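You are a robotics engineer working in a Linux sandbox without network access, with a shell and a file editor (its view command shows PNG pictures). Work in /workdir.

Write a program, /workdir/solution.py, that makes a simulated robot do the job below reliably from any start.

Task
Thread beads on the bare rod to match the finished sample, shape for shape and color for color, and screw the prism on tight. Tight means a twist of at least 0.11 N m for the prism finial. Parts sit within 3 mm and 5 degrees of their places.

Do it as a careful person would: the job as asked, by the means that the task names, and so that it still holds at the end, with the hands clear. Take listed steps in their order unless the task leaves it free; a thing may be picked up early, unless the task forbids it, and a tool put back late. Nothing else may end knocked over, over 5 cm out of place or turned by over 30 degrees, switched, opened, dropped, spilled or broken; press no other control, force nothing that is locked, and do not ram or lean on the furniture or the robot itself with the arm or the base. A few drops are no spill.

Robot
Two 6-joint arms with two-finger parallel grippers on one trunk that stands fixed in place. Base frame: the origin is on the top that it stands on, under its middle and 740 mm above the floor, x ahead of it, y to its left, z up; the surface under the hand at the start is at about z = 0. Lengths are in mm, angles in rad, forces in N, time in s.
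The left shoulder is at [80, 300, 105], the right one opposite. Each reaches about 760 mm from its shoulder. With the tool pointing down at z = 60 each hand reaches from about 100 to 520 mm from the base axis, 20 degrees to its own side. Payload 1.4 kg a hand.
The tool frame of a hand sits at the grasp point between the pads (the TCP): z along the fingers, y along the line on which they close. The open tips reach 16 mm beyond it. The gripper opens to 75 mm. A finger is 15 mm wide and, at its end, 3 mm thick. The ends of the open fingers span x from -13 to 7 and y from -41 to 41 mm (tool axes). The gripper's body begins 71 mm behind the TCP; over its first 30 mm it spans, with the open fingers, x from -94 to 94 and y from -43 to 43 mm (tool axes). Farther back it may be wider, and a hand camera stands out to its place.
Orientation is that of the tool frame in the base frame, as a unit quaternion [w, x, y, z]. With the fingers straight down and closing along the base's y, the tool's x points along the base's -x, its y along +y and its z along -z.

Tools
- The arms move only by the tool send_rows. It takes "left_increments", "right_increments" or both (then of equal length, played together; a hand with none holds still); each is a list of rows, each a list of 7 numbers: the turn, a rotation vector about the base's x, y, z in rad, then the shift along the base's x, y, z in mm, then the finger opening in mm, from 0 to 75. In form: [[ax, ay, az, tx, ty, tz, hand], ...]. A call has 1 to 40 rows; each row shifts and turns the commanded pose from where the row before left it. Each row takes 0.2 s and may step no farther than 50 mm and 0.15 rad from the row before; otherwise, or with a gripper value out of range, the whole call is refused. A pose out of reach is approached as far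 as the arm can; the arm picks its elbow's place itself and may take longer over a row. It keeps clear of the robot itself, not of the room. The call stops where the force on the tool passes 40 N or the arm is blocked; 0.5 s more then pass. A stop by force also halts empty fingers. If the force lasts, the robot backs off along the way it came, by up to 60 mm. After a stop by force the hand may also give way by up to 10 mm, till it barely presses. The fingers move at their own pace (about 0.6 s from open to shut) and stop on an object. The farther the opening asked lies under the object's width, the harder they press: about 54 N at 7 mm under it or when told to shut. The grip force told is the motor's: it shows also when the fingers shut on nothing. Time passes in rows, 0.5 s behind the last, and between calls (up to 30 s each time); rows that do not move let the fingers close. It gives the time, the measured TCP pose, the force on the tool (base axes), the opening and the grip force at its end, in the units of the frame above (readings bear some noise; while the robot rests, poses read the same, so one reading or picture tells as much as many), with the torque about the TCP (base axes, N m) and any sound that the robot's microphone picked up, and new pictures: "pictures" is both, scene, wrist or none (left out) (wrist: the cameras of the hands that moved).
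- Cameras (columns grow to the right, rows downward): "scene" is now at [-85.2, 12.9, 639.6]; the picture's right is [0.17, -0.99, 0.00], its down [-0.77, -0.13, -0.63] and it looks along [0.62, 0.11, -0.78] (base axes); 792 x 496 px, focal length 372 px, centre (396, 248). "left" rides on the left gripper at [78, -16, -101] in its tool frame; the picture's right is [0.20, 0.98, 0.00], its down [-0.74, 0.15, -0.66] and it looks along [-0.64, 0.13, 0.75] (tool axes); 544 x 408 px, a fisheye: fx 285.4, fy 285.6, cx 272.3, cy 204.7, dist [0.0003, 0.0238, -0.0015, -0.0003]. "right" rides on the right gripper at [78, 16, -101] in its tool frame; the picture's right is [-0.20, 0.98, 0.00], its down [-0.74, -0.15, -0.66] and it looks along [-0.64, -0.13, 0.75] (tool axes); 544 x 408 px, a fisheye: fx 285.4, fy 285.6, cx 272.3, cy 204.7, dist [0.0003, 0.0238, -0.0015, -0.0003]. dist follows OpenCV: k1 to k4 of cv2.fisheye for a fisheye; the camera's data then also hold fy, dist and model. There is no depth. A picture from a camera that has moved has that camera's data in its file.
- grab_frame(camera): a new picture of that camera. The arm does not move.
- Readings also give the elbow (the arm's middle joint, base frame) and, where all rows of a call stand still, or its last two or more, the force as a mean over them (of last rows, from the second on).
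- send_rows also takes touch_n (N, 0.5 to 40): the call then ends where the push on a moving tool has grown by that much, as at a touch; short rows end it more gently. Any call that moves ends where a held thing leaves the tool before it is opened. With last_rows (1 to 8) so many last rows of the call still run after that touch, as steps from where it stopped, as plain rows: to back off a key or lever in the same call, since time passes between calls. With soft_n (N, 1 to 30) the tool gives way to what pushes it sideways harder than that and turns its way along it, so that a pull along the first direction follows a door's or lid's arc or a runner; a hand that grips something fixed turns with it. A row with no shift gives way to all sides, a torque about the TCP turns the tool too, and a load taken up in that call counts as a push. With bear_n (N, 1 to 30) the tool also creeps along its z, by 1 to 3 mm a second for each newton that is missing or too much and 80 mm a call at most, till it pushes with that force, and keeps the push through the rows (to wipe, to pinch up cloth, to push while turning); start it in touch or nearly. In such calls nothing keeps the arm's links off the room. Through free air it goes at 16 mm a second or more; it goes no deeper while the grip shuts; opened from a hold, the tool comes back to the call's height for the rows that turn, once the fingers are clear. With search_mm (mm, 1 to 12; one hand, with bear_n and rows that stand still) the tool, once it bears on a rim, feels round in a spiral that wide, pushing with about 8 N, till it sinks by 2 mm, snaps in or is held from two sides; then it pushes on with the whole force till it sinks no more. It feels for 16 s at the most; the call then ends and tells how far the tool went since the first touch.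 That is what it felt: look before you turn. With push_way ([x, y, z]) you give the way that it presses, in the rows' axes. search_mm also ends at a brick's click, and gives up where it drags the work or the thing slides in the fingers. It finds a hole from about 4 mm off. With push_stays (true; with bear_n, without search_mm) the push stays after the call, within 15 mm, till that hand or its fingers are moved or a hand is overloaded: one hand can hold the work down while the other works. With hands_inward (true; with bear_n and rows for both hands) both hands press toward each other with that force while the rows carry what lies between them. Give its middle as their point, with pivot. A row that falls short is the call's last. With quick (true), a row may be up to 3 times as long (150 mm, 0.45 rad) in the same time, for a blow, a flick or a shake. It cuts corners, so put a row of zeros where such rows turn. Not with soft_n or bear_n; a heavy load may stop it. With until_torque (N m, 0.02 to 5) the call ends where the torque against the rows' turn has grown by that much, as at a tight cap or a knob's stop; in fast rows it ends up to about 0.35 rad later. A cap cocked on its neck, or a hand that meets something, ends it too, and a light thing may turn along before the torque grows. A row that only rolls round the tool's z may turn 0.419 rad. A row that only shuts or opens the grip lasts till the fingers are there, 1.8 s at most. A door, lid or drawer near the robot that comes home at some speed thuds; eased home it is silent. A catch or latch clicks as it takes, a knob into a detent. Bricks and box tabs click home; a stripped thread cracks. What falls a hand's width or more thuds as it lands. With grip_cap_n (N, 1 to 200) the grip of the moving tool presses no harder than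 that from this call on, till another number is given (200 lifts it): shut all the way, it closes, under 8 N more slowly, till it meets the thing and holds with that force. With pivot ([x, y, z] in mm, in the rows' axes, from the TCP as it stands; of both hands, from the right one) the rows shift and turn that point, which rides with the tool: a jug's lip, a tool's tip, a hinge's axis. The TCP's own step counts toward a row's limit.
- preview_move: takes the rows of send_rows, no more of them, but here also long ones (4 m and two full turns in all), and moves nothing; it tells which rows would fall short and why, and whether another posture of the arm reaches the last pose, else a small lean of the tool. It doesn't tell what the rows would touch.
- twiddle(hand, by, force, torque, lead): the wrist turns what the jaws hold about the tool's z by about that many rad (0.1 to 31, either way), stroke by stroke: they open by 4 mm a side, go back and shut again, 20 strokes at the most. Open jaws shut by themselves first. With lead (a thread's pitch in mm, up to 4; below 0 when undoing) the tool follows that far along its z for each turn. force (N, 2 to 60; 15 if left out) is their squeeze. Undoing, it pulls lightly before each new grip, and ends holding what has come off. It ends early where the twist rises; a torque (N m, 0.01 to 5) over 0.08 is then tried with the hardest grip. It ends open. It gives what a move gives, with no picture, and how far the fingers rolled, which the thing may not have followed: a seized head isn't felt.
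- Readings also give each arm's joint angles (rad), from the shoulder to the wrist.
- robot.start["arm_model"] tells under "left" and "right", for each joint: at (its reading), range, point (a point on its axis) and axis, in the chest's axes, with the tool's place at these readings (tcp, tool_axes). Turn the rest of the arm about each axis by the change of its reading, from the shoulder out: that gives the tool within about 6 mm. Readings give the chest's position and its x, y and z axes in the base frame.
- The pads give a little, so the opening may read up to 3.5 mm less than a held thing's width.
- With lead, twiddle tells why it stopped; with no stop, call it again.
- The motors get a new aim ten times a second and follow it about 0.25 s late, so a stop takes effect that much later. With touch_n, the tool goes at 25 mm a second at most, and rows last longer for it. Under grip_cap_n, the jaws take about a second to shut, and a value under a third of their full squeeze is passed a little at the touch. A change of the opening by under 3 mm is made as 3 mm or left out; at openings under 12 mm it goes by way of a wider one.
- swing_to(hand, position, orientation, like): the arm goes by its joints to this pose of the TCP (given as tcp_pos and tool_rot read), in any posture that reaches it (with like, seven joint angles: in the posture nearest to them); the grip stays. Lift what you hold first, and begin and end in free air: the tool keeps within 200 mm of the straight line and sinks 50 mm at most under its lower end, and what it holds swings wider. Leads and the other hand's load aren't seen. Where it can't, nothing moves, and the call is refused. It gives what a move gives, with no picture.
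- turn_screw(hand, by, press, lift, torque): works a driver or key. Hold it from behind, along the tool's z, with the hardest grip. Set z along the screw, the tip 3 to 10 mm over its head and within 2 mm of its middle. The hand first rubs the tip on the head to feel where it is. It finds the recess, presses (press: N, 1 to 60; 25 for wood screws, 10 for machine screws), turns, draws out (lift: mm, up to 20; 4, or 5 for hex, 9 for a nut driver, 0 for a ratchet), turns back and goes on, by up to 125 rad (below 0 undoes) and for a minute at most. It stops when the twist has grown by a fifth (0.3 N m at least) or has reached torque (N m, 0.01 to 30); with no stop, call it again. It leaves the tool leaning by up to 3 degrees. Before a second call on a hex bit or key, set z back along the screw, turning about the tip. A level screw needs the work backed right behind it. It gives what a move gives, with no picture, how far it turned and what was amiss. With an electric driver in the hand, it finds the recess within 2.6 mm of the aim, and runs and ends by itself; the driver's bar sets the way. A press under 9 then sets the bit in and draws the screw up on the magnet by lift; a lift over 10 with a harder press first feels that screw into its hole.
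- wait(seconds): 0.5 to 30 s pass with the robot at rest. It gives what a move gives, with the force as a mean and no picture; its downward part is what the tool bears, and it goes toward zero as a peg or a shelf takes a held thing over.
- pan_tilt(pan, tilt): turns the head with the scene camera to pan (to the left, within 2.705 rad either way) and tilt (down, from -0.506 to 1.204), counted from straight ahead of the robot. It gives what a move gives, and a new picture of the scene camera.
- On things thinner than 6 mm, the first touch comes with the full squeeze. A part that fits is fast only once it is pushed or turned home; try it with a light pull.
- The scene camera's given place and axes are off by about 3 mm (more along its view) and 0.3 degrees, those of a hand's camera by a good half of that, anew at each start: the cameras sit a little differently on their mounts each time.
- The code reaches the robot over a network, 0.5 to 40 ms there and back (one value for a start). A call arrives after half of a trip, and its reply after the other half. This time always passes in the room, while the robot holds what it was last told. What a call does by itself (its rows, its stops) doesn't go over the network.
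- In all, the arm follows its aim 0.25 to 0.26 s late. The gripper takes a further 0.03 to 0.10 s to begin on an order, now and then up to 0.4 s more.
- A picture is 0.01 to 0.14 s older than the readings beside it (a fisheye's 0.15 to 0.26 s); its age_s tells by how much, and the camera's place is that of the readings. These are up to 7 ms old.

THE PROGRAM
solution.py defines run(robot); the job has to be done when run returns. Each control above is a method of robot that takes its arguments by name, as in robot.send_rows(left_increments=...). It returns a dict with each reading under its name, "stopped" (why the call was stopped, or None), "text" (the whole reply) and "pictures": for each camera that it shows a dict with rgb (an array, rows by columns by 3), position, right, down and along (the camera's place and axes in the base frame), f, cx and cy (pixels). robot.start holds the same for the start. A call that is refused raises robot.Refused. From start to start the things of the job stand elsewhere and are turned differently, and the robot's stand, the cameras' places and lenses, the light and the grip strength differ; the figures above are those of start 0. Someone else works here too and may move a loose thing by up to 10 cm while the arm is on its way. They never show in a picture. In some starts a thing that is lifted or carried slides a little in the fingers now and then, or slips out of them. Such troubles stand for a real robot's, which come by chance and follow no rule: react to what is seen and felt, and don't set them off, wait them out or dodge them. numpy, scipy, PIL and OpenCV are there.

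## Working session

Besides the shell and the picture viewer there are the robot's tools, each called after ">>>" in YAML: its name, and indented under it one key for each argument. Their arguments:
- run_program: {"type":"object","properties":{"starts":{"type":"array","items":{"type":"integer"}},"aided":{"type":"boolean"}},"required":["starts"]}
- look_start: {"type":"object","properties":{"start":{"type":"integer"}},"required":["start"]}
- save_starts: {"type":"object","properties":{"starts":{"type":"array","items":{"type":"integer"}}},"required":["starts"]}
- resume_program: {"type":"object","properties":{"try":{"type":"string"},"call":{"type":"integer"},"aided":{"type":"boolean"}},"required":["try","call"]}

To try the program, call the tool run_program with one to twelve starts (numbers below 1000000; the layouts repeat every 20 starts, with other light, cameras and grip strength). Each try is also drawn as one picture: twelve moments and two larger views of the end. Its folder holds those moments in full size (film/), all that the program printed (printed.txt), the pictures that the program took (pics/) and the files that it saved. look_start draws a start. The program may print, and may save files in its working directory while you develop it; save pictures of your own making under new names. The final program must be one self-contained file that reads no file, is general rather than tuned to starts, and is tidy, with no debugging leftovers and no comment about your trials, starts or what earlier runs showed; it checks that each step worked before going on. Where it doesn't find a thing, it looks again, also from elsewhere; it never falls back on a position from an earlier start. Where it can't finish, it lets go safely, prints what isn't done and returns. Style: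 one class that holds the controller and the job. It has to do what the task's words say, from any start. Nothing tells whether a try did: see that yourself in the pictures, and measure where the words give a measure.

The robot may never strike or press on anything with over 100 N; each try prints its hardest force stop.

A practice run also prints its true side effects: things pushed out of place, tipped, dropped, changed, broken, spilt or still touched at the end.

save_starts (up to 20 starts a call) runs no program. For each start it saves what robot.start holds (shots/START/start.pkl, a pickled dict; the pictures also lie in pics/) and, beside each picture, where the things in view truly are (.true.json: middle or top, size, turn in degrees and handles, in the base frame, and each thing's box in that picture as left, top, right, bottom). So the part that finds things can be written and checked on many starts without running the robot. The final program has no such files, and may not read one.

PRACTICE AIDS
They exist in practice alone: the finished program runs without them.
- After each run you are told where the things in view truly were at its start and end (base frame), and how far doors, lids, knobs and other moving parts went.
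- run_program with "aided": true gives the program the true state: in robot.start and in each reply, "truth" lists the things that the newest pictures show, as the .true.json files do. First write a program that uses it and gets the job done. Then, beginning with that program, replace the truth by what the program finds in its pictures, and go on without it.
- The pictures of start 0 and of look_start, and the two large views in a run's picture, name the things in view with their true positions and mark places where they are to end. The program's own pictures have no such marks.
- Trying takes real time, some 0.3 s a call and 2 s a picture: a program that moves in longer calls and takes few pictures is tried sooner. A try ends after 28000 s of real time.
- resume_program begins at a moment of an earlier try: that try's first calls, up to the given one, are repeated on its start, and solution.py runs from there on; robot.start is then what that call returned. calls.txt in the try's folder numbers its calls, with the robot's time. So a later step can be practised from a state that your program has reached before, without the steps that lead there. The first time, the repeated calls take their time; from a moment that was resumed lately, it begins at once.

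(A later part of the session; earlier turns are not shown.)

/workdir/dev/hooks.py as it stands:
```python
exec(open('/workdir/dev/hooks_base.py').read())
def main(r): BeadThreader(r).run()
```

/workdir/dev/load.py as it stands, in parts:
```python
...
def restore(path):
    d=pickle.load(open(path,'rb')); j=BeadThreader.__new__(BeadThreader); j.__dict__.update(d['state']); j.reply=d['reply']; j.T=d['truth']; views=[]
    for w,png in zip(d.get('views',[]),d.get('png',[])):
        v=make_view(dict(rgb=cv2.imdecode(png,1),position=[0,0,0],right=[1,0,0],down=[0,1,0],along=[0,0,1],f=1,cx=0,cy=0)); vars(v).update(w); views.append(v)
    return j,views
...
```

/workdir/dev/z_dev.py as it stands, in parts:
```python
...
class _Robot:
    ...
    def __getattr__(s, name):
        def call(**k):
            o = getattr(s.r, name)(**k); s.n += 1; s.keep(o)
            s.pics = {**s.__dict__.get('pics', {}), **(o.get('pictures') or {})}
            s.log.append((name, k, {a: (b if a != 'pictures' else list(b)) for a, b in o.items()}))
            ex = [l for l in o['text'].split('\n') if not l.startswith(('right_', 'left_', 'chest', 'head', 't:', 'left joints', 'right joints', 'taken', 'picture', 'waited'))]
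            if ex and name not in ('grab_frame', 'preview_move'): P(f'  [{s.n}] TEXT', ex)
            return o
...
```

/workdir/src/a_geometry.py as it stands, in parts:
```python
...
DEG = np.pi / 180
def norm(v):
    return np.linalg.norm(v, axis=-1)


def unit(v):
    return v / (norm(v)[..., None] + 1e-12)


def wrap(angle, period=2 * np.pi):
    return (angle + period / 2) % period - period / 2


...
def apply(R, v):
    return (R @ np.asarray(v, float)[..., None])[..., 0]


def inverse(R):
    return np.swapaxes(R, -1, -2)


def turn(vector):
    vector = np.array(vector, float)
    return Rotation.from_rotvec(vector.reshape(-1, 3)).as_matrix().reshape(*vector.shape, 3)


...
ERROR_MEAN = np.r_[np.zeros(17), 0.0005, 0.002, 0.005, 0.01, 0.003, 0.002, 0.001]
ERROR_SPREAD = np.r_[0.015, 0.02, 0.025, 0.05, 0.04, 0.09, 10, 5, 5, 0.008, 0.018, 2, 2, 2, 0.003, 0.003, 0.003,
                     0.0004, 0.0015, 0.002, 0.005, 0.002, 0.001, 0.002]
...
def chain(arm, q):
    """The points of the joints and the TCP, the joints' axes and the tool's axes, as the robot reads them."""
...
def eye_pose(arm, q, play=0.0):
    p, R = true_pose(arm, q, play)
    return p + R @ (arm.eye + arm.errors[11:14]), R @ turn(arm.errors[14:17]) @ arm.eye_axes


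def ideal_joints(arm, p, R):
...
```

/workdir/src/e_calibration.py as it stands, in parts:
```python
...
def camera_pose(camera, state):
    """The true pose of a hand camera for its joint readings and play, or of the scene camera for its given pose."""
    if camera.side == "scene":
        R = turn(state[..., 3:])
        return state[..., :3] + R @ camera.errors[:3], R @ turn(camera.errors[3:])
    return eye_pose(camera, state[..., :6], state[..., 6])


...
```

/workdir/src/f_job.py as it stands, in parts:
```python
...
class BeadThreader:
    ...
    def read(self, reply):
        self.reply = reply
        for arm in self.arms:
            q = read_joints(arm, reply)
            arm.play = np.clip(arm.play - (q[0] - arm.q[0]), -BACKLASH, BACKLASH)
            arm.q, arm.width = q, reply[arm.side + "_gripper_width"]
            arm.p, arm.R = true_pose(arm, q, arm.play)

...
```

View /workdir/runs/032_start62/film.png

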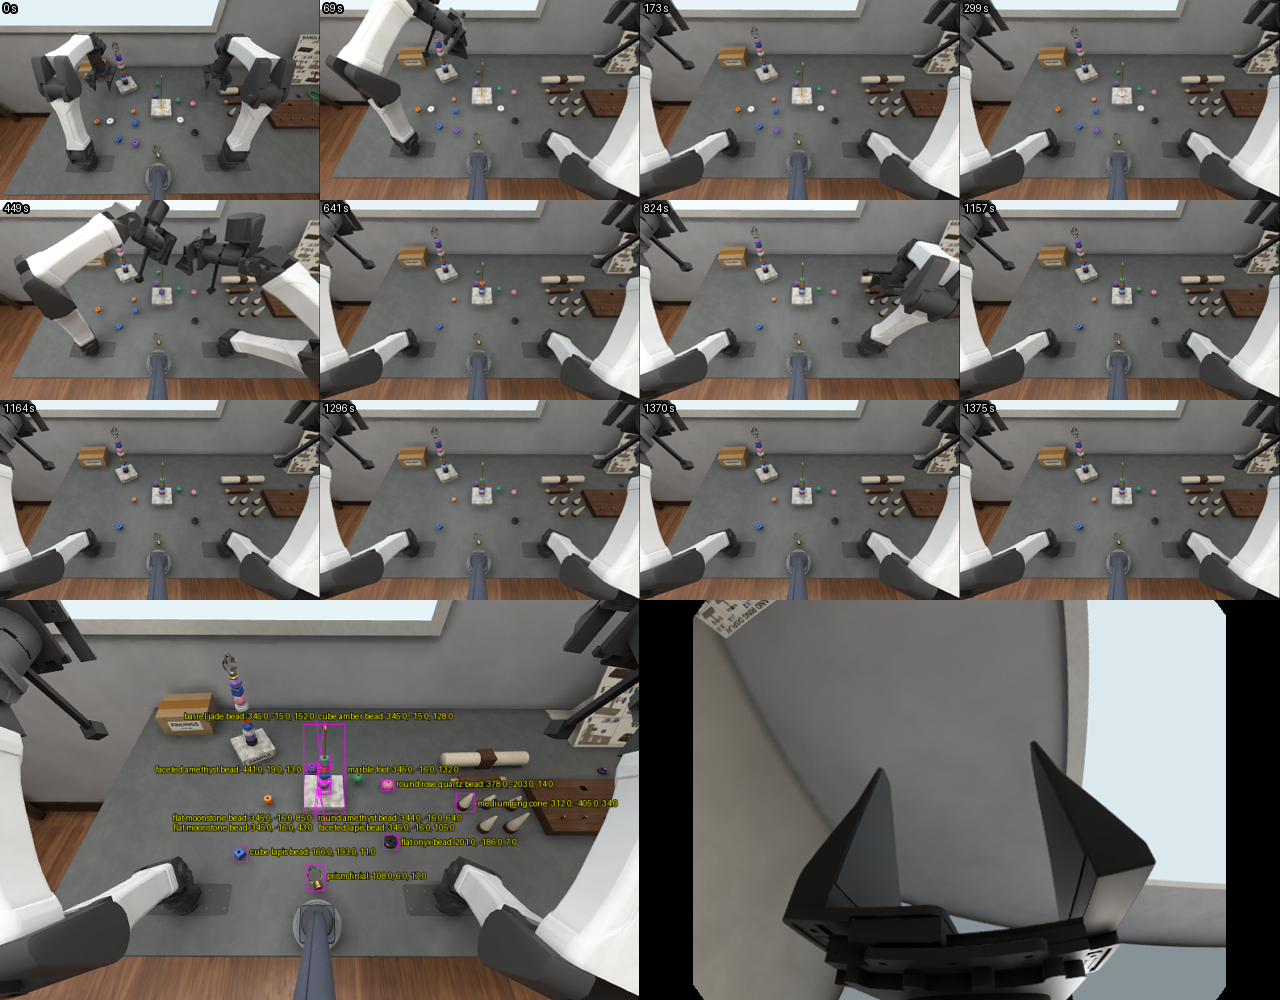

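```bash
cd /workdir && sed -i "s/'waited'))\]/'waited', 'stops so far'))]/" dev/z_dev.py && cat dev/sights.py; cat > tmp/errs.py <<'E'
exec(open('dev/load.py').read())
np.set_printoptions(precision=1,linewidth=220)
for run in sorted(glob.glob('runs/03[02]*')):
    j,_=restore(sorted(glob.glob(run+'/st/*_mark.pkl'))[-1])
    for a in j.arms:
        res=[]
        for t in [j.rod,j.sample]+j.loose+j.former:
            for s in t.sights.values():
                if s.side==a.side: p,R=camera_pose(a,s.state); res.append(norm(unit(t.p+s.offset-p)@R-s.way)*285)
        print(run[-2:],a.side[0],len(res),np.percentile(res,[50,90]).round(2).tolist(),(a.errors-ERROR_MEAN)/ERROR_SPREAD)
E
python3 tmp/errs.py
```

```text
exec(open('/workdir/dev/load.py').read())
def gather(run):
    L=pickle.load(open(f'/workdir/runs/{run}/log.pkl','rb')); T={}; Tt={}; hist={'left':[], 'right':[]}
    j0=restore(looks(run)[0])[0]; A={a.side:a for a in j0.arms}; t=0; prev={}
    for n,k,o in L:
        if 'left_tcp_pos' in o and n!='grab_frame':
            t=o['t']
            for h in A:
                q=read_joints(A[h],o)
                if not hist[h] or np.abs(q-hist[h][-1]).max()>0.01: hist[h].append(q)
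        if n=='grab_frame' and k['camera']!='scene': Tt[k['camera'],t]=o.get('truth') or []; prev[k['camera'],t]=hist[k['camera']][-2]
    seen={}
    for f in looks(run):
        st=pickle.load(open(f,'rb'))['state']
        for th in [st['rod'],st['sample']]+st['loose']:
            if th is None or (th.kind!='stand' and lying(th)): continue
            for (key,dz),s in th.sights.items():
                if key not in Tt: continue
                c=[x for x in Tt[key] if norm(np.array(x['centre'][:2])-th.p[:2])<25 and (x['centre'][2]>100 and 'bead' not in x['name'] and 'prism' not in x['name'] if th.kind=='stand' else x['centre'][2]<20)]
                if c: seen[key,c[0]['name'],tuple(c[0]['centre']),dz]=(key[0],key[1],s.state,s.way,np.r_[c[0]['centre'][:2],th.p[2]+dz],s.doubt,prev[key])
    return A,list(seen.values())
if __name__=='__main__':
    for run in sys.argv[1:]: pickle.dump(gather(run),open(f'/workdir/tmp/s_{run}.pkl','wb'))
30 l 99 [0.32, 0.95] [ 1.   0.2 -0.1 -0.6  1.3  0.6 -0.4  0.5 -0.   0.2 -0.6 -1.9  0.2  0.7 -1.2  0.2  0.   0.2 -0.8 -0.   0.4 -0.2  0.9 -0.4]
30 r 61 [0.24, 0.64] [ 0.8  0.6 -0.6 -0.1  0.7  0.   0.3  0.2 -0.1 -0.3 -1.1  0.6  0.8 -0.8 -0.7 -0.5 -0.1  0.4 -0.2  0.   0.5 -0.9 -0.9  0.4]
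32 l 91 [0.32, 1.19] [-0.8  0.4 -0.3  0.3 -1.2 -0.3  1.  -0.  -0.4  0.2 -0.9 -0.7  1.4  0.1 -1.2 -0.8 -0.2 -0.1 -0.1  0.3 -0.  -1.3 -0.1  0.3]
32 r 87 [0.46, 1.12] [ 0.4  0.  -0.1 -0.7  0.5 -0.5 -0.3  1.1 -0.   0.  -0.5  0.5 -0.1 -0.1 -0.7 -0.7  0.  -0.1 -0.6 -1.1  0.1  0.2 -0.1 -0.6]
36 l 72 [0.24, 0.77] [-0.   0.2 -0.1  1.3 -0.3  0.2  1.9 -0.2 -0.9  0.2 -1.  -1.2  0.4  0.6 -0.5 -0.4 -0.   0.4 -0.2 -0.7  0.9 -0.3 -0.1  0.5]
36 r 88 [0.45, 1.5] [-0.1  0.6 -0.7 -0.2 -0.  -0.3 -0.2 -0.1  0.1 -0.2 -0.7 -1.3  0.1  2.3 -0.5  0.4 -0.1 -0.9  0.2 -0.  -0.7 -0.8 -1.4  0.2]
39 l 80 [0.3, 0.85] [ 0.3  0.2 -0.3  0.2  0.3  0.7  0.6  0.  -0.4  0.3 -0.8 -0.5  1.6 -0.1 -0.4 -0.9 -0.3  0.2 -0.6  0.3  0.2 -0.5  0.2 -0. ]
39 r 75 [0.31, 0.66] [ 0.   0.6 -0.2  0.2  0.1  0.2  0.6  0.3 -0.2 -0.  -1.1  0.  -0.5 -0.2 -1.  -0.3  0.1  0.4 -0.8  0.1  0.1 -1.1  0.8 -0.1]
42 l 103 [0.34, 1.05] [-0.5  0.7  0.1  0.6 -1.   0.2  1.3  0.7 -0.4  0.2 -1.2 -0.2 -0.3 -0.3  0.4 -0.9  0.1 -0.1 -0.7  0.   0.8 -0.7 -0.3 -0.5]
42 r 79 [0.59, 1.76] [ 0.7 -0.2  0.5 -2.7 -0.3  0.4 -2.  -0.4  1.5 -0.9 -0.8  0.8  0.   0.3 -0.   0.5  0.   1.2 -0.7 -1.8  0.1 -0.5 -0.1  1.1]
46 l 108 [0.43, 1.06] [ 0.7  0.9 -0.5  0.9  0.5 -0.2  0.8 -0.1 -0.6  0.  -1.4  0.3  0.6  0.4 -0.5  0.2 -0.1 -0.3 -0.1  0.8 -0.2 -0.4  0.3  0. ]
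46 r 79 [0.43, 1.02] [ 0.3  0.3 -0.8  0.1  0.3 -0.7 -0.3  0.1 -0.5 -0.5 -0.6 -0.9  0.7  0.5 -0.3 -0.6 -0.2 -0.1  0.2  0.6 -0.6  0.   0.4  0.2]
48 l 98 [0.4, 0.93] [ 0.4  0.6 -0.8  0.3  0.4  0.2  0.4  0.2 -0.6  0.2 -1.  -0.3  1.6 -0.4 -0.   0.5 -0.3 -0.   0.4 -0.5 -0.2 -0.6  0.5  0.5]
48 r 84 [0.32, 0.86] [ 0.3  0.8 -0.  -1.6  0.2  0.6 -1.5 -0.5  0.  -0.1 -1.7 -0.9 -1.2  1.2 -0.4  0.1  0.2  1.5 -0.9 -0.6  0.9 -1.2  0.4 -0.1]
51 l 74 [0.37, 1.04] [ 0.6  0.5  0.1  0.   0.3  0.5  0.5  0.2  0.1  0.3 -0.8  0.1  0.7 -0.3 -0.7  0.3 -0.1 -0.2 -0.8  0.4  0.3 -0.3 -0.4 -0.6]
51 r 84 [0.26, 1.14] [-0.5 -0.3 -0.1 -0.9 -1.   0.2 -0.6 -0.3 -0.1 -0.4 -0.5 -0.6 -0.6  0.5  0.5 -1.1  0.1  0.8 -1.2 -0.1  0.3 -0.  -0.2 -0.4]
40 l 98 [0.31, 0.6] [ 0.3  0.3  0.1  0.6  0.5  0.2  0.8  0.2 -0.2 -0.3 -0.9 -1.5  1.   1.1  0.1 -1.1 -0.1  0.9 -1.1 -0.5  0.2 -0.   0.7  0.2]
40 r 90 [0.35, 0.88] [-0.4 -0.  -0.1  0.6 -0.6  0.5  0.4 -0.7 -0.7 -0.3 -0.2 -0.2  0.5 -1.1 -1.1 -0.6 -0.1  0.2 -1.3  0.5  0.8  0.   0.3 -0.1]
41 l 71 [0.27, 1.31] [ 0.9  0.3 -0.   1.5  1.   1.6  1.2 -0.1 -0.8 -0.  -0.9 -0.3  1.2  0.2  0.5 -0.9 -0.2  1.  -0.8  0.6  0.1 -0.8  0.5  0.3]
41 r 86 [0.28, 0.92] [ 0.6  0.3  0.1  0.6  0.4  1.2  0.4 -0.3 -0.2  0.2 -0.6 -0.9 -0.  -0.1 -0.5  0.6  0.  -0.  -0.9  0.4  0.  -0.5 -0.2 -0.3]
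43 l 123 [0.35, 0.79] [ 0.2  0.3  0.1  0.2 -0.5 -1.7  0.5  0.7 -0.3 -0.1 -0.8 -1.9  0.5  1.3 -0.6  0.9 -0.1  0.1 -0.9  0.3  0.4 -0.7 -0.2  0.2]
43 r 75 [0.26, 0.58] [ 0.3  0.6  0.  -0.3 -0.2  0.   0.5 -0.4 -0.1 -0.  -1.2  0.2  0.7 -0.3  0.5  0.2 -0.1  0.5 -0.7  0.3  0.2 -0.7 -0.4  0.5]
44 l 67 [0.23, 0.57] [ 0.1 -0.  -0.3  0.5 -0.3  0.7  1.1 -0.2 -0.5  0.7 -0.8 -0.1  0.6 -0.4 -0.8  0.5 -0.1  0.7 -0.3 -0.2  0.3  0.  -0.1 -0.2]
44 r 106 [0.32, 0.83] [-0.   0.5 -0.4  0.6 -0.6 -0.3  1.4  0.  -0.9  0.2 -1.1 -0.5 -0.1 -0.6 -0.  -1.1  0.   0.6 -0.7  0.4  0.1 -0.5 -0.3  0.4]
49 l 82 [0.47, 1.43] [ 0.3 -0.2 -0.3  0.5  0.5 -0.3  0.5  0.6 -0.5  0.4 -0.3 -1.2  0.8  0.8  0.  -0.9 -0.1  0.1 -0.2 -0.6  0.3 -1.2 -0.5 -0.5]
49 r 72 [0.3, 0.73] [-0.5  0.2 -0.   0.2 -0.8  0.1  0.2 -0.5 -0.2 -0.5 -0.8  0.6  0.6 -0.6 -0.  -1.1 -0.1  0.2 -0.7  0.4 -0.1 -0.2 -0.5  0.2]
55 l 87 [0.27, 1.08] [-0.3  0.4 -0.2 -0.4 -0.1  0.5  0.4  0.2 -0.1 -0.  -0.8 -1.2  1.   1.4 -0.1  0.9 -0.1  0.2 -0.4 -0.4 -0.   0.1 -0.5 -0.6]
55 r 91 [0.38, 0.99] [-0.9 -0.3 -0.2 -1.2 -0.7 -0.5 -0.8  0.6  0.2 -0.4 -0.2  0.7  0.1  1.5 -0.3 -0.6 -0.   0.3 -0.3 -0.1  0.2 -0.7 -1.   0.2]
57 l 74 [0.31, 0.68] [ 0.2  0.7 -0.5  0.7 -0.2 -0.2  1.1  0.1 -0.5  0.8 -1.   0.5  0.9 -0.9 -1.2 -1.  -0.2 -0.1 -1.1  0.1  0.3 -0.4  0.1  0.2]
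57 r 112 [0.31, 0.91] [ 0.   0.2  0.  -0.9 -0.2  0.7 -0.3 -0.5  0.2 -0.2 -0.9 -0.5  0.6  0.1 -1.7 -1.4 -0.1  0.9 -0.4 -0.6 -0.2 -0.   0.5  0.1]
58 l 101 [0.37, 1.07] [ 0.3  0.  -0.3 -0.6  0.8  0.2 -0.9  0.4  0.   0.5 -0.3  0.4  0.8  0.2 -1.1  0.6 -0.2 -0.1 -0.7  0.4  0.4 -0.2 -0.4 -0.1]
58 r 102 [0.46, 1.07] [-0.6 -0.2 -0.2  1.  -0.1 -0.3  1.   0.1 -0.6 -0.4 -0.2 -1.1  0.   0.9 -0.3 -0.1 -0.  -0.1 -0.7  0.4 -1.4  0.   0.5 -0.3]
62 l 98 [0.42, 1.09] [-0.8  0.5  0.2  0.6 -0.9  0.2  1.2  0.3 -0.3  0.3 -1.2  0.9  0.2 -0.2 -1.7  0.3 -0.1 -0.1 -0.7  0.5  0.1 -1.2 -0.   0.3]
62 r 78 [0.84, 3.12] [ 0.5  0.1  1.1 -2.9 -0.4  0.3 -2.   0.2  3.6  0.3 -1.3  1.2  0.2  2.8  0.   1.9  0.   1.3 -0.1 -1.7 -1.3 -0.1  1.2  1.5]
67 l 137 [0.44, 1.13] [ 0.5  0.4 -0.3  1.4  0.2 -0.4  1.4  0.6 -0.8  0.6 -0.7  0.2  0.3  0.9  0.2 -1.  -0.1 -0.1 -1.   1.  -0.2 -0.2  1.2  0. ]
67 r 114 [0.73, 4.4] [ 0.  -0.3  0.6 -2.4  0.5 -0.6 -2.7  1.8  0.7 -0.3 -1.4  1.8 -0.6  0.3 -1.1 -0.6  0.1  1.7 -0.3 -0.6 -0.5 -1.7  0.6 -0.4]
68 l 95 [0.32, 0.93] [ 0.2  0.6 -0.2  0.2  0.4  0.2  0.7 -0.  -0.3  0.2 -1.  -0.3  1.1 -0.5 -0.8  0.2 -0.2  0.1 -0.9 -0.4  0.2 -0.6  0.   0. ]
68 r 55 [0.18, 0.51] [ 0.4  1.1 -0.7 -1.5  0.2  0.6 -1.3 -0.9 -0.4 -0.1 -1.6 -0.9  0.4 -0.1  0.1 -0.7 -0.1  1.2 -0.2  0.3 -0.  -0.1 -0.   0.2]
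71 l 100 [0.33, 0.63] [ 0.6  0.4 -0.3  0.1  0.3  0.5  0.6  0.4 -0.1  0.3 -0.7 -0.1  0.3 -0.4  0.4 -0.  -0.  -0.3 -0.4 -0.6 -0.4  0.1  0.1  0. ]
71 r 81 [0.29, 1.52] [-0.4 -0.1 -0.2 -0.9 -1.1  0.2 -0.5 -0.3 -0.1 -0.1 -0.4 -0.3  1.   0.9  0.3 -1.1 -0.2  0.5 -1.  -0.6 -0.2  0.4  0.6 -0.1]
```

```bash
cd /workdir && time python3 dev/sights.py $(cd runs; ls -d 032* 030*); python3 - <<'E'
import pickle,numpy as np
np.set_printoptions(precision=3,suppress=True,linewidth=200)
for s in (0,2,7,8):
    d=pickle.load(open(f'/workdir/shots/{s}/start.pkl','rb'))
    for h in('left','right'):
        m=d['arm_model'][h]; print(s,h,m['point'][0],m['tcp'],d[h+'_tcp_pos'],d[h+'_tool_rot'],d[h+'_joint angles'],d['chest position'],d[h+'_elbow'])
E
```

```text
0 left [60.0, 300.0, -40.9] [396.6, 296.4, 11.6] [396.4, 296.3, 116.6] [-0.007, 0.0, 1.0, -0.002] [0.007, 0.438, 0.0, 1.323, 1.393, 1.566, 0.007] [0.1, 0.0, 105.0] [192.1, 299.1, 344.0]
0 right [60.0, -300.0, -40.9] [397.1, -296.4, 16.4] [397.3, -296.7, 121.5] [-0.012, -0.001, 1.0, 0.003] [0.007, 0.452, 0.0, 1.286, 1.426, 1.566, 0.005] [0.1, 0.0, 105.0] [195.0, -298.9, 341.8]
2 left [60.0, 300.0, -40.9] [397.4, 296.8, 18.8] [397.4, 296.7, 123.9] [-0.006, 0.0, 1.0, -0.002] [0.007, 0.443, 0.0, 1.29, 1.422, 1.567, 0.007] [-0.0, -0.1, 105.1] [193.1, 299.0, 344.1]
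2 right [60.0, -300.0, -40.9] [398.4, -296.4, 23.7] [398.5, -296.4, 128.8] [-0.009, 0.0, 1.0, 0.003] [0.007, 0.454, 0.0, 1.255, 1.45, 1.566, 0.007] [-0.0, -0.1, 105.1] [196.0, -298.9, 342.0]
7 left [60.0, 300.0, -40.9] [398.5, 296.4, 5.3] [398.5, 296.3, 110.3] [-0.004, 0.0, 1.0, -0.002] [0.009, 0.44, 0.0, 1.346, 1.363, 1.567, 0.007] [-0.1, 0.1, 105.0] [191.7, 298.8, 344.1]
7 right [60.0, -300.0, -40.9] [399.8, -296.8, 23.1] [400.0, -296.7, 128.1] [-0.007, 0.002, 1.0, 0.002] [0.007, 0.457, 0.0, 1.251, 1.447, 1.567, 0.009] [-0.1, 0.1, 105.0] [196.1, -298.9, 342.0]
8 left [60.0, 300.0, -40.9] [396.6, 296.4, 20.2] [396.6, 296.4, 125.1] [-0.008, 0.0, 1.0, -0.003] [0.007, 0.442, 0.0, 1.285, 1.429, 1.566, 0.007] [0.1, 0.2, 105.1] [193.0, 299.2, 344.0]
8 right [60.0, -300.0, -40.9] [398.9, -296.9, 21.7] [398.8, -296.8, 126.8] [-0.011, -0.003, 1.0, 0.002] [0.007, 0.461, 0.0, 1.255, 1.449, 1.567, 0.002] [0.1, 0.2, 105.1] [196.9, -299.0, 342.0]
real	0m41.097s
user	0m38.126s
sys	0m2.175s
```

```bash
cd /workdir && cat > tmp/mod.py <<'E'
exec(open('dev/load.py').read())
from scipy.optimize import least_squares
np.set_printoptions(precision=2,linewidth=220)
def pose(a,kind,x,S):
    a.errors=x[:24]; y=x[24:]; q=S[:,:6]
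    if 'B' in kind or 'C' in kind:
        P,_,R=chain(a,q); p=P[:,6]+(y[:3] if 'B' in kind else R@y[:3]); y=y[3:]
        if 'E' in kind: R=turn(y[:3])@R; y=y[3:]
        q=q+wrap(ideal_joints(a,p,R)-q)
    if 'D' in kind: q=q+(q-[0,.44,1.3,1.4,0,0])*y[:6]; y=y[6:]
    return eye_pose(a,q,S[:,6])
def fitm(a,kind,D,shift=None):
    S,W,X,dd=[np.array([d[i] for d in D]) for i in(2,3,4,5)]
    sp=ERROR_SPREAD.copy(); sp[6:9]=shift or ([25,10,10] if kind in('A','D') else [2,2,2])
    sp=np.r_[sp,[25,10,10]*('B' in kind or 'C' in kind),[.05]*3*('E' in kind),[.02]*6*('D' in kind)]; m=np.r_[ERROR_MEAN,np.zeros(len(sp)-24)]
    def res(u):
        p,R=pose(a,kind,m+sp*u,S); return (apply(inverse(R),unit(X-p))-W)/dd[:,None]
    def f(u):
        r=res(u); n=norm(r); return np.r_[(r*(np.sqrt(4*np.log1p(n**2/4))/(n+1e-9))[:,None]).ravel(),u]
    u=np.zeros(len(sp)); u[:6]=a.e0[:6]/sp[:6]
    u=least_squares(lambda u:np.r_[res(u).ravel(),u],u,max_nfev=8).x
    o=least_squares(f,u,max_nfev=15); return o.cost*2,np.percentile(norm(res(o.x))*dd*285,[50,90]),m+sp*o.x
if __name__=='__main__':
  for run,h in [('032_start62','right'),('030_start42','right'),('032_start67','right'),('030_start48','right'),('032_start41','left'),('030_start36','left')]:
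    A,D=pickle.load(open(f'tmp/s_{run}.pkl','rb')); a=A[h]; a.e0=a.errors.copy(); D=[d for d in D if d[0]==h]
    for kind in('A','B','C','D','BE'):
        c,r,x=fitm(a,kind,D); print(run[-2:],h[0],len(D),kind,round(c),r,'e',x[:6]/DEG,'sh',x[6:9],'tilt',x[9:11]/DEG,'x',x[24:])
E
time python3 tmp/mod.py
```

```text
62 r 137 A 684 [1.11 4.85] e [-0.26  0.24 -0.42 -7.41 -0.95  1.2 ] sh [-28.99  -6.8    4.89] tilt [-0.59 -0.64] x []
62 r 137 B 631 [0.82 6.43] e [-0.01  0.91 -0.19 -7.32 -0.39  1.31] sh [-3.88 -0.04  0.19] tilt [-0.12 -0.84] x [-22.93  -5.32   6.57]
62 r 137 C 889 [1.15 5.22] e [-0.06  0.27 -0.32 -7.19 -0.81  1.24] sh [-27.31  -6.81   2.89] tilt [-0.39 -0.71] x [ 0.66  2.5  -1.63]
62 r 137 D 653 [1.13 4.31] e [-0.7  -0.61  0.53 -7.22 -0.95  1.2 ] sh [-26.21  -4.03   4.9 ] tilt [-0.82 -0.49] x [0.01 0.01 0.   0.   0.01 0.  ]
62 r 137 BE 609 [0.77 6.27] e [ 0.02  0.89 -0.35 -6.98 -0.29  0.85] sh [-1.64 -0.34  0.17] tilt [-0.4  -0.51] x [-25.93  -5.63   7.89   0.01  -0.01  -0.01]
42 r 393 A 1601 [0.99 4.36] e [-0.51 -2.75  4.42 -8.37 -1.03  1.17] sh [-19.65  11.28  -8.57] tilt [-0.21 -1.05] x []
42 r 393 B 1645 [1.03 4.86] e [-0.7  -1.78  1.54 -7.36 -0.68  0.69] sh [-3.03  6.49 -1.68] tilt [ 0.1  -0.46] x [-18.92   5.31  -4.58]
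42 r 393 C 1613 [0.8  3.92] e [-0.43 -2.46  5.91 -8.98 -1.24  1.61] sh [-20.21   8.18  -5.04] tilt [-0.05 -1.75] x [ -7.18 -19.75 -17.95]
42 r 393 D 1050 [0.7  2.99] e [-1.32 -1.68  4.5  -8.02 -0.41  1.66] sh [-10.3   13.95  -1.45] tilt [ 0.58 -1.22] x [0.04 0.07 0.02 0.03 0.   0.02]
42 r 393 BE 1539 [0.81 3.57] e [ -0.57  -2.6    5.2  -10.94  -0.37   1.29] sh [-13.33   0.97  -2.61] tilt [ 1.29 -3.56] x [ -4.2   10.1  -11.12  -0.03   0.05   0.01]
67 r 101 A 347 [0.81 2.67] e [-0.13 -0.21  0.26 -7.    1.02 -3.1 ] sh [-25.58   5.13   4.42] tilt [-0.29 -1.41] x []
67 r 101 B 303 [0.48 2.72] e [ 0.21  0.05  0.19 -6.83  1.61 -2.98] sh [ 0.14 -0.47 -0.16] tilt [-0.19 -1.4 ] x [-23.89   4.72   3.33]
67 r 101 C 489 [0.82 3.03] e [ 0.15 -0.62 -0.08 -6.79  0.99 -2.94] sh [-22.71   5.03   3.39] tilt [-0.52 -1.37] x [6.22 1.97 1.68]
67 r 101 D 335 [0.79 2.74] e [-0.34 -0.34  0.36 -6.78  1.03 -3.1 ] sh [-24.94   6.49   2.33] tilt [-0.26 -1.45] x [ 0.    0.01 -0.   -0.   -0.   -0.  ]
67 r 101 BE 301 [0.53 2.74] e [ 0.24  0.15  0.15 -6.83  1.59 -3.19] sh [ 0.24 -0.42 -0.15] tilt [-0.1  -1.46] x [-23.65   4.67   2.85  -0.     0.    -0.01]
48 r 72 A 94 [0.45 0.76] e [ 0.23  0.63  0.32 -4.47  0.47  2.96] sh [-16.61  -2.18  -0.46] tilt [-0.15 -1.67] x []
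48 r 72 B 92 [0.4  0.78] e [ 0.33  0.6   0.17 -4.31  0.66  3.01] sh [-0.32 -0.75  0.21] tilt [-0.09 -1.68] x [-15.5   -1.2   -1.41]
48 r 72 C 156 [0.47 0.85] e [ 0.33  0.47  0.49 -4.48  0.43  3.04] sh [-15.17  -2.04  -0.95] tilt [-0.08 -1.71] x [ 0.03 -1.26  2.04]
48 r 72 D 79 [0.38 0.63] e [ 0.33  1.14 -0.02 -4.17  0.47  2.93] sh [-16.63  -2.34  -0.55] tilt [-0.02 -1.68] x [-0.    0.   -0.   -0.01 -0.01  0.  ]
48 r 72 BE 87 [0.4  0.82] e [ 0.16  0.71  0.12 -4.27  0.54  3.21] sh [-0.41 -0.34  0.18] tilt [-0.23 -1.53] x [-16.36  -2.13  -0.13   0.    -0.     0.01]
41 l 62 A 65 [0.37 0.81] e [ 0.52  0.26 -0.11  4.35  2.21  8.03] sh [19.99 -1.67 -4.39] tilt [ 0.07 -0.95] x []
41 l 62 B 66 [0.37 0.73] e [ 0.51  0.37 -0.34  4.55  2.07  8.02] sh [ 1.85  0.77 -0.17] tilt [-0.09 -1.18] x [19.36 -2.9  -4.89]
41 l 62 C 162 [0.37 1.01] e [ 0.61  0.35 -0.2   4.29  2.2   8.08] sh [19.  -1.5 -3.4] tilt [ 0.12 -0.9 ] x [-0.65  2.14  1.77]
41 l 62 D 63 [0.37 0.96] e [ 0.52  0.38 -0.22  4.42  2.2   8.03] sh [19.97 -1.78 -4.55] tilt [ 0.05 -0.95] x [ 0.  0. -0. -0. -0. -0.]
41 l 62 BE 63 [0.39 0.66] e [ 0.41  0.23 -0.22  4.61  2.03  8.1 ] sh [ 1.26  1.03 -0.17] tilt [ 0.05 -0.99] x [19.83 -2.93 -4.52 -0.   -0.    0.  ]
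36 l 64 A 74 [0.41 0.85] e [-0.06  0.25 -0.24  3.94 -0.65  0.9 ] sh [18.75 -1.02 -4.65] tilt [ 0.11 -1.01] x []
36 l 64 B 79 [0.37 1.05] e [-0.3   0.41 -0.28  3.81 -0.99  0.75] sh [ 2.16 -0.24 -0.11] tilt [ 0.05 -1.1 ] x [17.33 -0.47 -4.3 ]
36 l 64 C 158 [0.41 0.96] e [ 0.04  0.44 -0.1   3.76 -0.65  0.98] sh [17.24 -0.63 -2.72] tilt [ 0.13 -1.  ] x [-0.23 -0.38  2.33]
36 l 64 D 72 [0.36 0.88] e [-0.08  0.3  -0.13  3.72 -0.64  0.92] sh [18.64 -0.93 -3.85] tilt [ 0.1 -1. ] x [-0.  0. -0.  0. -0. -0.]
36 l 64 BE 77 [0.41 1.03] e [-0.28  0.38 -0.35  3.86 -1.    0.72] sh [ 1.76  0.07 -0.16] tilt [ 0.17 -1.  ] x [17.59 -0.54 -4.09 -0.   -0.   -0.  ]
real	0m11.571s
user	0m19.027s
sys	0m0.073s
```

```bash
cd /workdir && cat > tmp/mod2.py <<'E'
__name__='x'; exec(open('tmp/mod.py').read())
for run,h in [('032_start62','right'),('032_start67','right'),('030_start42','right')]:
    A,D=pickle.load(open(f'tmp/s_{run}.pkl','rb')); a=A[h]; a.e0=a.errors.copy(); D=[d for d in D if d[0]==h]
    if run[-2:]=='42': D=[d for d in D if d[1]<1100]
    c,r,x=fitm(a,'B',D); print(run,round(c),r,x[:6]/DEG,x[6:9],x[24:])
    S,W,X,dd,T=[np.array([d[i] for d in D]) for i in(2,3,4,5,1)]
    p,R=pose(a,'B',x,S); res=(apply(inverse(R),unit(X-p))-W)*285
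    for t in sorted(set(T)):
        k=T==t; i=np.argmax(k); print(round(t),k.sum(),S[i,:6],'eye',p[i].round(),'res',res[k].mean(0)[:2].round(1),res[k].std(0)[:2].round(1),'dq',np.sign(S[i,:6]-D[i][6]).astype(int))
E
python3 tmp/mod2.py
```

```text
032_start62 631 [0.82 6.43] [-0.01  0.91 -0.19 -7.32 -0.39  1.31] [-3.88 -0.04  0.19] [-22.93  -5.32   6.57]
83 11 [ 1.07 -0.37  1.75  1.25  0.16  0.29] eye [  65. -145.  277.] res [0. 0.] [0.3 0.3] dq [1 1 1 1 1 1]
88 9 [ 0.48 -0.03  1.61  1.44 -0.41 -1.02] eye [ 254. -250.  246.] res [0.1 0.1] [0.3 0.5] dq [-1  1 -1  1 -1 -1]
96 8 [ 1.07  0.42  1.1   1.44  0.08 -0.31] eye [194. -52. 251.] res [2.3 0.2] [0.9 0.4] dq [ 1  1 -1 -1  1  1]
102 9 [1.48 0.32 1.51 1.09 0.56 1.2 ] eye [ -2.  97. 156.] res [-0.1  0.3] [0.3 0.3] dq [ 1 -1  1 -1  1  1]
112 9 [ 0.9  -0.76  2.09  1.25  0.06 -0.7 ] eye [ 120. -288.  246.] res [-7.6 -1.8] [1.6 1.2] dq [-1 -1  1  1 -1 -1]
126 3 [ 0.63 -0.11  1.29  1.38 -0.07 -0.15] eye [ 182. -182.  337.] res [ 1.  -0.5] [0.6 0.3] dq [-1 -1  1 -1 -1 -1]
182 7 [ 0.92 -0.32  2.41  0.61  0.51  0.61] eye [ 115. -121.   95.] res [-0.2 -0.4] [0.3 0.6] dq [1 1 1 1 1 1]
209 2 [ 1.17  0.75  1.14  0.61  0.02 -0.01] eye [198. 126.  90.] res [-0.3 -0.1] [0.2 0.2] dq [ 1  1 -1  1  1 -1]
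382 4 [ 0.87 -0.35  2.44  0.54  0.43  0.48] eye [ 122. -133.   96.] res [-0.2 -0.1] [0.3 0.5] dq [ 1  1  1 -1  1  1]
480 4 [ 1.02  0.29  1.84  0.38 -0.19 -0.25] eye [208. -13.  92.] res [0.4 0.2] [0.3 0.5] dq [ 1  1  1 -1 -1 -1]
484 4 [1.19 0.42 1.67 0.64 0.43 0.6 ] eye [128.  65.  85.] res [0.6 0.3] [0.4 0.3] dq [ 1  1 -1  1  1  1]
489 3 [ 1.03  0.29  1.87  0.38 -0.19 -0.24] eye [199. -17.  86.] res [-0.   0.1] [0.3 0.6] dq [-1 -1  1 -1 -1 -1]
648 1 [ 0.47  0.77  1.14  0.64 -0.19 -0.25] eye [437. -97.  87.] res [-5.8  2.3] [0. 0.] dq [ 1  1 -1  1 -1 -1]
651 1 [ 0.44  0.83  0.98  0.83 -0.38 -0.51] eye [ 456. -120.   98.] res [-12.1   1.2] [0. 0.] dq [-1  1 -1  1 -1 -1]
654 2 [ 0.46  0.81  1.06  0.76 -0.4  -0.53] eye [ 451. -114.   82.] res [-10.3   0.3] [0.9 0.6] dq [ 1 -1  1 -1 -1 -1]
747 3 [ 0.46  0.51  1.12  1.3  -0.19 -0.56] eye [ 352. -184.  207.] res [-1.   0.2] [0.7 0.6] dq [ 1  1 -1  1 -1 -1]
784 5 [1.02 0.58 0.95 1.41 0.22 0.57] eye [170.  48. 220.] res [ 1.1 -1.5] [0.7 0.6] dq [ 1  1 -1  1  1  1]
791 4 [0.46 0.38 1.43 1.4  0.03 0.28] eye [ 250. -138.  206.] res [-0.4  0.6] [0.1 0.4] dq [-1 -1  1 -1 -1 -1]
819 2 [1.01 0.7  0.66 1.22 0.17 0.18] eye [228.  71. 229.] res [-1.   0.5] [0.5 0.7] dq [ 1  1 -1  1  1  1]
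848 1 [0.79 0.82 0.63 1.19 0.2  0.23] eye [321.  36. 187.] res [-4.  -0.2] [0. 0.] dq [ 1  1 -1  1  1  1]
898 3 [1.32 0.49 1.14 1.38 0.02 0.01] eye [ 87.   5. 216.] res [1.5 0.4] [0.5 0.4] dq [ 1  1 -1  1  1  1]
903 2 [ 1.4  -0.1   2.    1.4   0.1  -1.11] eye [ 160. -156.  219.] res [ 0.2 -0.2] [0.1 0. ] dq [ 1 -1  1  1  1 -1]
934 1 [-0.83 -0.35  2.11  1.38 -0.13 -0.96] eye [  52. -445.  210.] res [ 1.6 -0.2] [0. 0.] dq [-1  1  1  1 -1 -1]
964 4 [ 0.41  0.56  0.99  1.42 -0.26 -0.8 ] eye [ 378. -211.  218.] res [-3.8 -0.3] [1.1 0.7] dq [ 1  1 -1  1 -1 -1]
1000 4 [1.   0.71 0.9  1.4  0.22 0.72] eye [184.  79. 182.] res [-0.2 -0.2] [0.2 0.3] dq [ 1  1 -1  1  1  1]
1008 5 [0.48 0.27 1.45 1.41 0.05 0.26] eye [ 233. -146.  229.] res [-0.3  0.4] [0.1 0.3] dq [-1 -1  1  1 -1 -1]
1058 1 [ 0.52  0.64  0.76  1.24 -0.1  -0.18] eye [ 371. -105.  236.] res [-5.8 -0.3] [0. 0.] dq [ 1  1 -1  1 -1 -1]
1108 2 [1.32 0.51 1.18 1.41 0.04 0.18] eye [ 69.   8. 208.] res [-0.3  0.2] [0.  0.1] dq [ 1  1 -1  1  1  1]
1113 2 [ 1.28 -0.08  1.92  1.41  0.   -0.84] eye [ 147. -173.  223.] res [-0.5 -1.1] [0.2 0.2] dq [-1 -1  1  1 -1 -1]
1147 1 [-0.52 -0.28  2.09  1.45  0.   -1.15] eye [  95. -461.  224.] res [1.4 0.5] [0. 0.] dq [-1  1  1  1  1 -1]
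1174 5 [ 0.44  0.42  1.01  1.43 -0.22 -0.5 ] eye [ 326. -191.  264.] res [-0.1 -0.3] [0.5 0.2] dq [ 1  1 -1  1 -1 -1]
1212 5 [1.   0.7  0.8  1.42 0.27 0.64] eye [192.  75. 205.] res [ 0.2 -0.8] [0.3 0.4] dq [ 1  1 -1  1  1  1]
1219 3 [ 0.36  0.32  1.58  1.44 -0.19  1.16] eye [281. -72. 222.] res [ 1.2 -1.1] [0.2 0.5] dq [-1 -1  1  1 -1  1]
1271 1 [ 0.55  0.73  0.63  1.37  0.01 -0.01] eye [357. -84. 233.] res [-7.4  0.9] [0. 0.] dq [ 1  1 -1  1 -1 -1]
1274 1 [0.33 0.76 0.77 1.38 0.04 0.08] eye [ 385. -155.  196.] res [-2.7  6.7] [0. 0.] dq [-1  1  1  1  1  1]
1320 3 [ 1.33  0.56  1.07  1.41  0.02 -0.02] eye [ 92.  14. 208.] res [0.1 0.6] [0.1 0. ] dq [ 1  1 -1  1  1 -1]
1325 1 [ 1.36 -0.13  2.03  1.41  0.11 -1.19] eye [ 172. -161.  221.] res [-0.  -0.3] [0. 0.] dq [ 1 -1  1 -1  1 -1]
1356 1 [-1.   -0.45  2.19  1.4  -0.14 -0.84] eye [  18. -413.  204.] res [ 0.6 -0. ] [0. 0.] dq [-1  1  1  1 -1 -1]
032_start67 303 [0.48 2.72] [ 0.21  0.05  0.19 -6.83  1.61 -2.98] [ 0.14 -0.47 -0.16] [-23.89   4.72   3.33]
79 6 [ 1.09  0.22  1.38  1.04 -0.32 -0.55] eye [211. -26. 226.] res [2.3 0.7] [0.3 0.4] dq [ 1  1 -1  1 -1 -1]
84 13 [ 1.25 -0.27  1.83  1.23  0.14  0.67] eye [  16. -102.  244.] res [0. 0.] [0.2 0.4] dq [ 1 -1  1  1  1  1]
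90 6 [1.3  0.65 0.81 1.36 0.03 0.79] eye [ 49. 120. 230.] res [0.  0.1] [0.3 0.2] dq [ 1  1 -1  1  1  1]
98 9 [ 0.89  0.35  1.34  1.43 -0.52 -1.9 ] eye [349. -15. 204.] res [ 0.  -0.1] [0.3 0.3] dq [-1 -1  1  1 -1 -1]
106 8 [ 1.3  -0.81  2.24  1.09  0.15 -0.63] eye [ 119. -248.  216.] res [-7.9 -5.6] [2.3 1.3] dq [ 1 -1  1 -1  1  1]
112 3 [ 0.56  0.15  1.03  1.43 -0.42 -0.41] eye [ 256. -167.  328.] res [-0.3  0.1] [0.4 0.3] dq [-1  1 -1  1 -1  1]
118 1 [0.91 0.11 1.2  0.97 0.26 0.24] eye [212. -23. 306.] res [-0.7  1.2] [0. 0.] dq [ 1 -1  1 -1  1  1]
122 1 [1.23 0.15 0.95 1.45 0.68 0.71] eye [102.  -1. 334.] res [0.4 0.6] [0. 0.] dq [ 1  1 -1  1  1  1]
243 4 [ 1.3   0.26  1.9   0.47 -0.57 -0.57] eye [137.  16.  78.] res [-0.9  0.1] [0.2 0.3] dq [ 1  1  1 -1 -1 -1]
246 3 [ 1.35  0.34  1.74  0.61 -0.37 -0.42] eye [122.  22.  96.] res [ 0.2 -0.5] [0.4 0.2] dq [ 1  1 -1  1  1  1]
272 6 [ 1.4   0.3   1.8   0.49 -0.22 -0.19] eye [91. 26. 94.] res [-0.1 -0.4] [0.5 0.7] dq [ 1  1  1 -1 -1 -1]
277 3 [ 1.24  0.61  1.34  1.15 -0.81 -1.32] eye [200.  82.  77.] res [0.3 0.5] [0.6 0.3] dq [-1  1 -1  1 -1 -1]
281 3 [ 1.28  0.48  1.48  0.9  -0.68 -0.93] eye [177.  62.  98.] res [0.4 0.1] [0.3 0.3] dq [ 1 -1  1 -1  1  1]
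286 1 [ 1.24  0.73  1.12  1.43 -0.83 -1.59] eye [210. 105.  81.] res [-0.2  1.3] [0. 0.] dq [-1  1 -1  1 -1 -1]
313 3 [ 1.26  0.41  1.63  0.82 -0.75 -0.98] eye [177.  47.  85.] res [-0.2  0.1] [0.3 0.3] dq [ 1  1 -1  1 -1 -1]
407 5 [1.27 0.63 1.29 1.03 0.54 1.12] eye [101. 140.  91.] res [-0.   0.1] [0.2 0.3] dq [ 1  1 -1  1  1  1]
412 4 [1.17 0.49 1.56 0.64 0.32 0.55] eye [138.  80.  87.] res [-0.  -0.1] [0.3 0.7] dq [-1 -1  1 -1 -1 -1]
417 6 [1.31 0.78 0.98 1.39 0.7  1.49] eye [103. 179.  96.] res [-0.2  0. ] [0.3 0.3] dq [ 1  1 -1  1  1  1]
424 5 [ 1.02  0.48  1.56  0.55 -0.33 -0.3 ] eye [236.  24.  95.] res [-0.4 -0.4] [0.3 0.8] dq [-1 -1  1 -1 -1 -1]
429 4 [ 1.01  0.58  1.38  0.73 -0.48 -0.57] eye [267.  33.  94.] res [-0.1  0.1] [0.2 0.3] dq [-1  1 -1  1 -1 -1]
436 7 [1.28 0.79 0.94 1.41 0.61 1.46] eye [106. 179. 106.] res [ 0.1 -0.7] [0.3 0.6] dq [ 1  1 -1  1  1  1]
030_start42 369 [0.61 7.58] [ 0.25 -0.12  0.05 -6.99 -0.19  1.71] [-0.38 -2.18  0.  ] [-24.17  -1.63   4.16]
84 9 [ 1.06 -0.31  1.69  1.18  0.02  0.03] eye [  90. -148.  277.] res [0.7 0. ] [0.6 0.5] dq [ 1  1  1  1 -1  1]
90 4 [ 0.4   0.37  1.42  1.42 -0.04  0.26] eye [ 250. -152.  217.] res [-0.5  0.1] [0.4 0.3] dq [-1  1 -1  1 -1  1]
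96 10 [ 0.13 -0.34  1.85  1.32 -0.42 -1.23] eye [ 232. -351.  248.] res [0.3 0.1] [0.2 0.3] dq [-1 -1  1 -1 -1 -1]
104 9 [1.42 0.2  1.54 1.27 0.28 1.77] eye [ -3. 113. 225.] res [-0.2  0.1] [0.2 0.2] dq [ 1  1 -1 -1  1  1]
114 10 [ 1.11 -0.4   2.12  0.81  0.2  -0.72] eye [ 176. -181.  211.] res [-0.4 -0.3] [0.3 0.4] dq [-1 -1  1 -1 -1 -1]
119 4 [ 0.48 -0.12  1.28  1.43 -0.31 -0.4 ] eye [ 197. -224.  334.] res [-0.2 -0. ] [0.1 0.4] dq [-1  1 -1  1 -1  1]
127 1 [1.04 0.03 1.16 1.35 0.7  0.61] eye [149. -45. 324.] res [1.3 0.3] [0. 0.] dq [ 1  1 -1 -1  1  1]
130 4 [ 0.79 -0.03  1.22  1.39  0.17  0.18] eye [ 160. -125.  331.] res [0.4 0.1] [0.4 0.2] dq [-1 -1  1  1 -1 -1]
286 6 [ 1.18  0.11  2.03  0.41 -0.33 -0.43] eye [152. -41.  96.] res [-0.2  0.2] [0.2 0.2] dq [ 1  1  1 -1 -1 -1]
302 5 [1.14 0.01 2.19 0.25 0.04 0.01] eye [129. -50.  90.] res [ 1.1 -0.7] [0.6 0.3] dq [ 1  1  1 -1  1  1]
436 3 [ 1.02  0.28  1.85  0.41 -0.22 -0.26] eye [204. -21.  94.] res [ 2.7 -0.5] [0.3 0.3] dq [ 1  1  1 -1 -1 -1]
827 1 [1.42 0.44 1.59 0.57 0.4  0.43] eye [53. 90. 96.] res [-0.2  0.8] [0. 0.] dq [ 1  1 -1 -1  1  1]
889 2 [ 0.45  0.71  1.15  1.06 -0.73 -1.16] eye [ 447. -142.   90.] res [-8.4 -2.2] [2.7 0.5] dq [ 1  1 -1  1 -1 -1]
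921 2 [ 0.44  0.75  1.11  1.12 -0.78 -1.24] eye [ 455. -141.   83.] res [-10.1  -2.5] [3.3 0.8] dq [ 1  1 -1  1 -1 -1]
946 3 [ 0.35  0.26  1.55  1.05 -0.37 -0.79] eye [ 338. -238.  175.] res [ 0. -0.] [0.4 0.5] dq [ 1  1 -1  1 -1 -1]
976 2 [ 0.44  0.75  1.1   1.12 -0.78 -1.24] eye [ 455. -141.   84.] res [-10.4  -2.8] [3.4 0.8] dq [ 1  1 -1  1  1 -1]
1001 4 [ 0.39  0.37  1.43  1.09 -0.35 -0.8 ] eye [ 356. -220.  172.] res [ 0.1 -0.1] [0.4 0.5] dq [ 1  1 -1  1 -1 -1]
1024 2 [ 0.43  0.75  1.1   1.12 -0.79 -1.24] eye [ 455. -142.   85.] res [-10.2  -2.7] [3.3 0.7] dq [ 1  1 -1  1 -1 -1]
1049 4 [ 0.35  0.18  1.65  0.91 -0.44 -0.71] eye [ 331. -227.  170.] res [-0.3 -0.3] [0.5 0.5] dq [ 1  1  1  1 -1 -1]
1072 2 [ 0.44  0.76  1.1   1.13 -0.78 -1.24] eye [ 455. -142.   83.] res [-10.3  -2.9] [3.3 0.9] dq [ 1  1 -1  1 -1 -1]
1075 2 [ 0.5   0.78  1.01  1.12 -0.68 -1.09] eye [ 448. -119.   99.] res [-12.4  -3.1] [4.3 0.5] dq [ 1  1 -1 -1  1  1]
1099 2 [ 0.43  0.76  1.1   1.13 -0.79 -1.24] eye [ 455. -142.   84.] res [-10.3  -2.7] [3.4 0.8] dq [ 1  1 -1  1 -1 -1]
```

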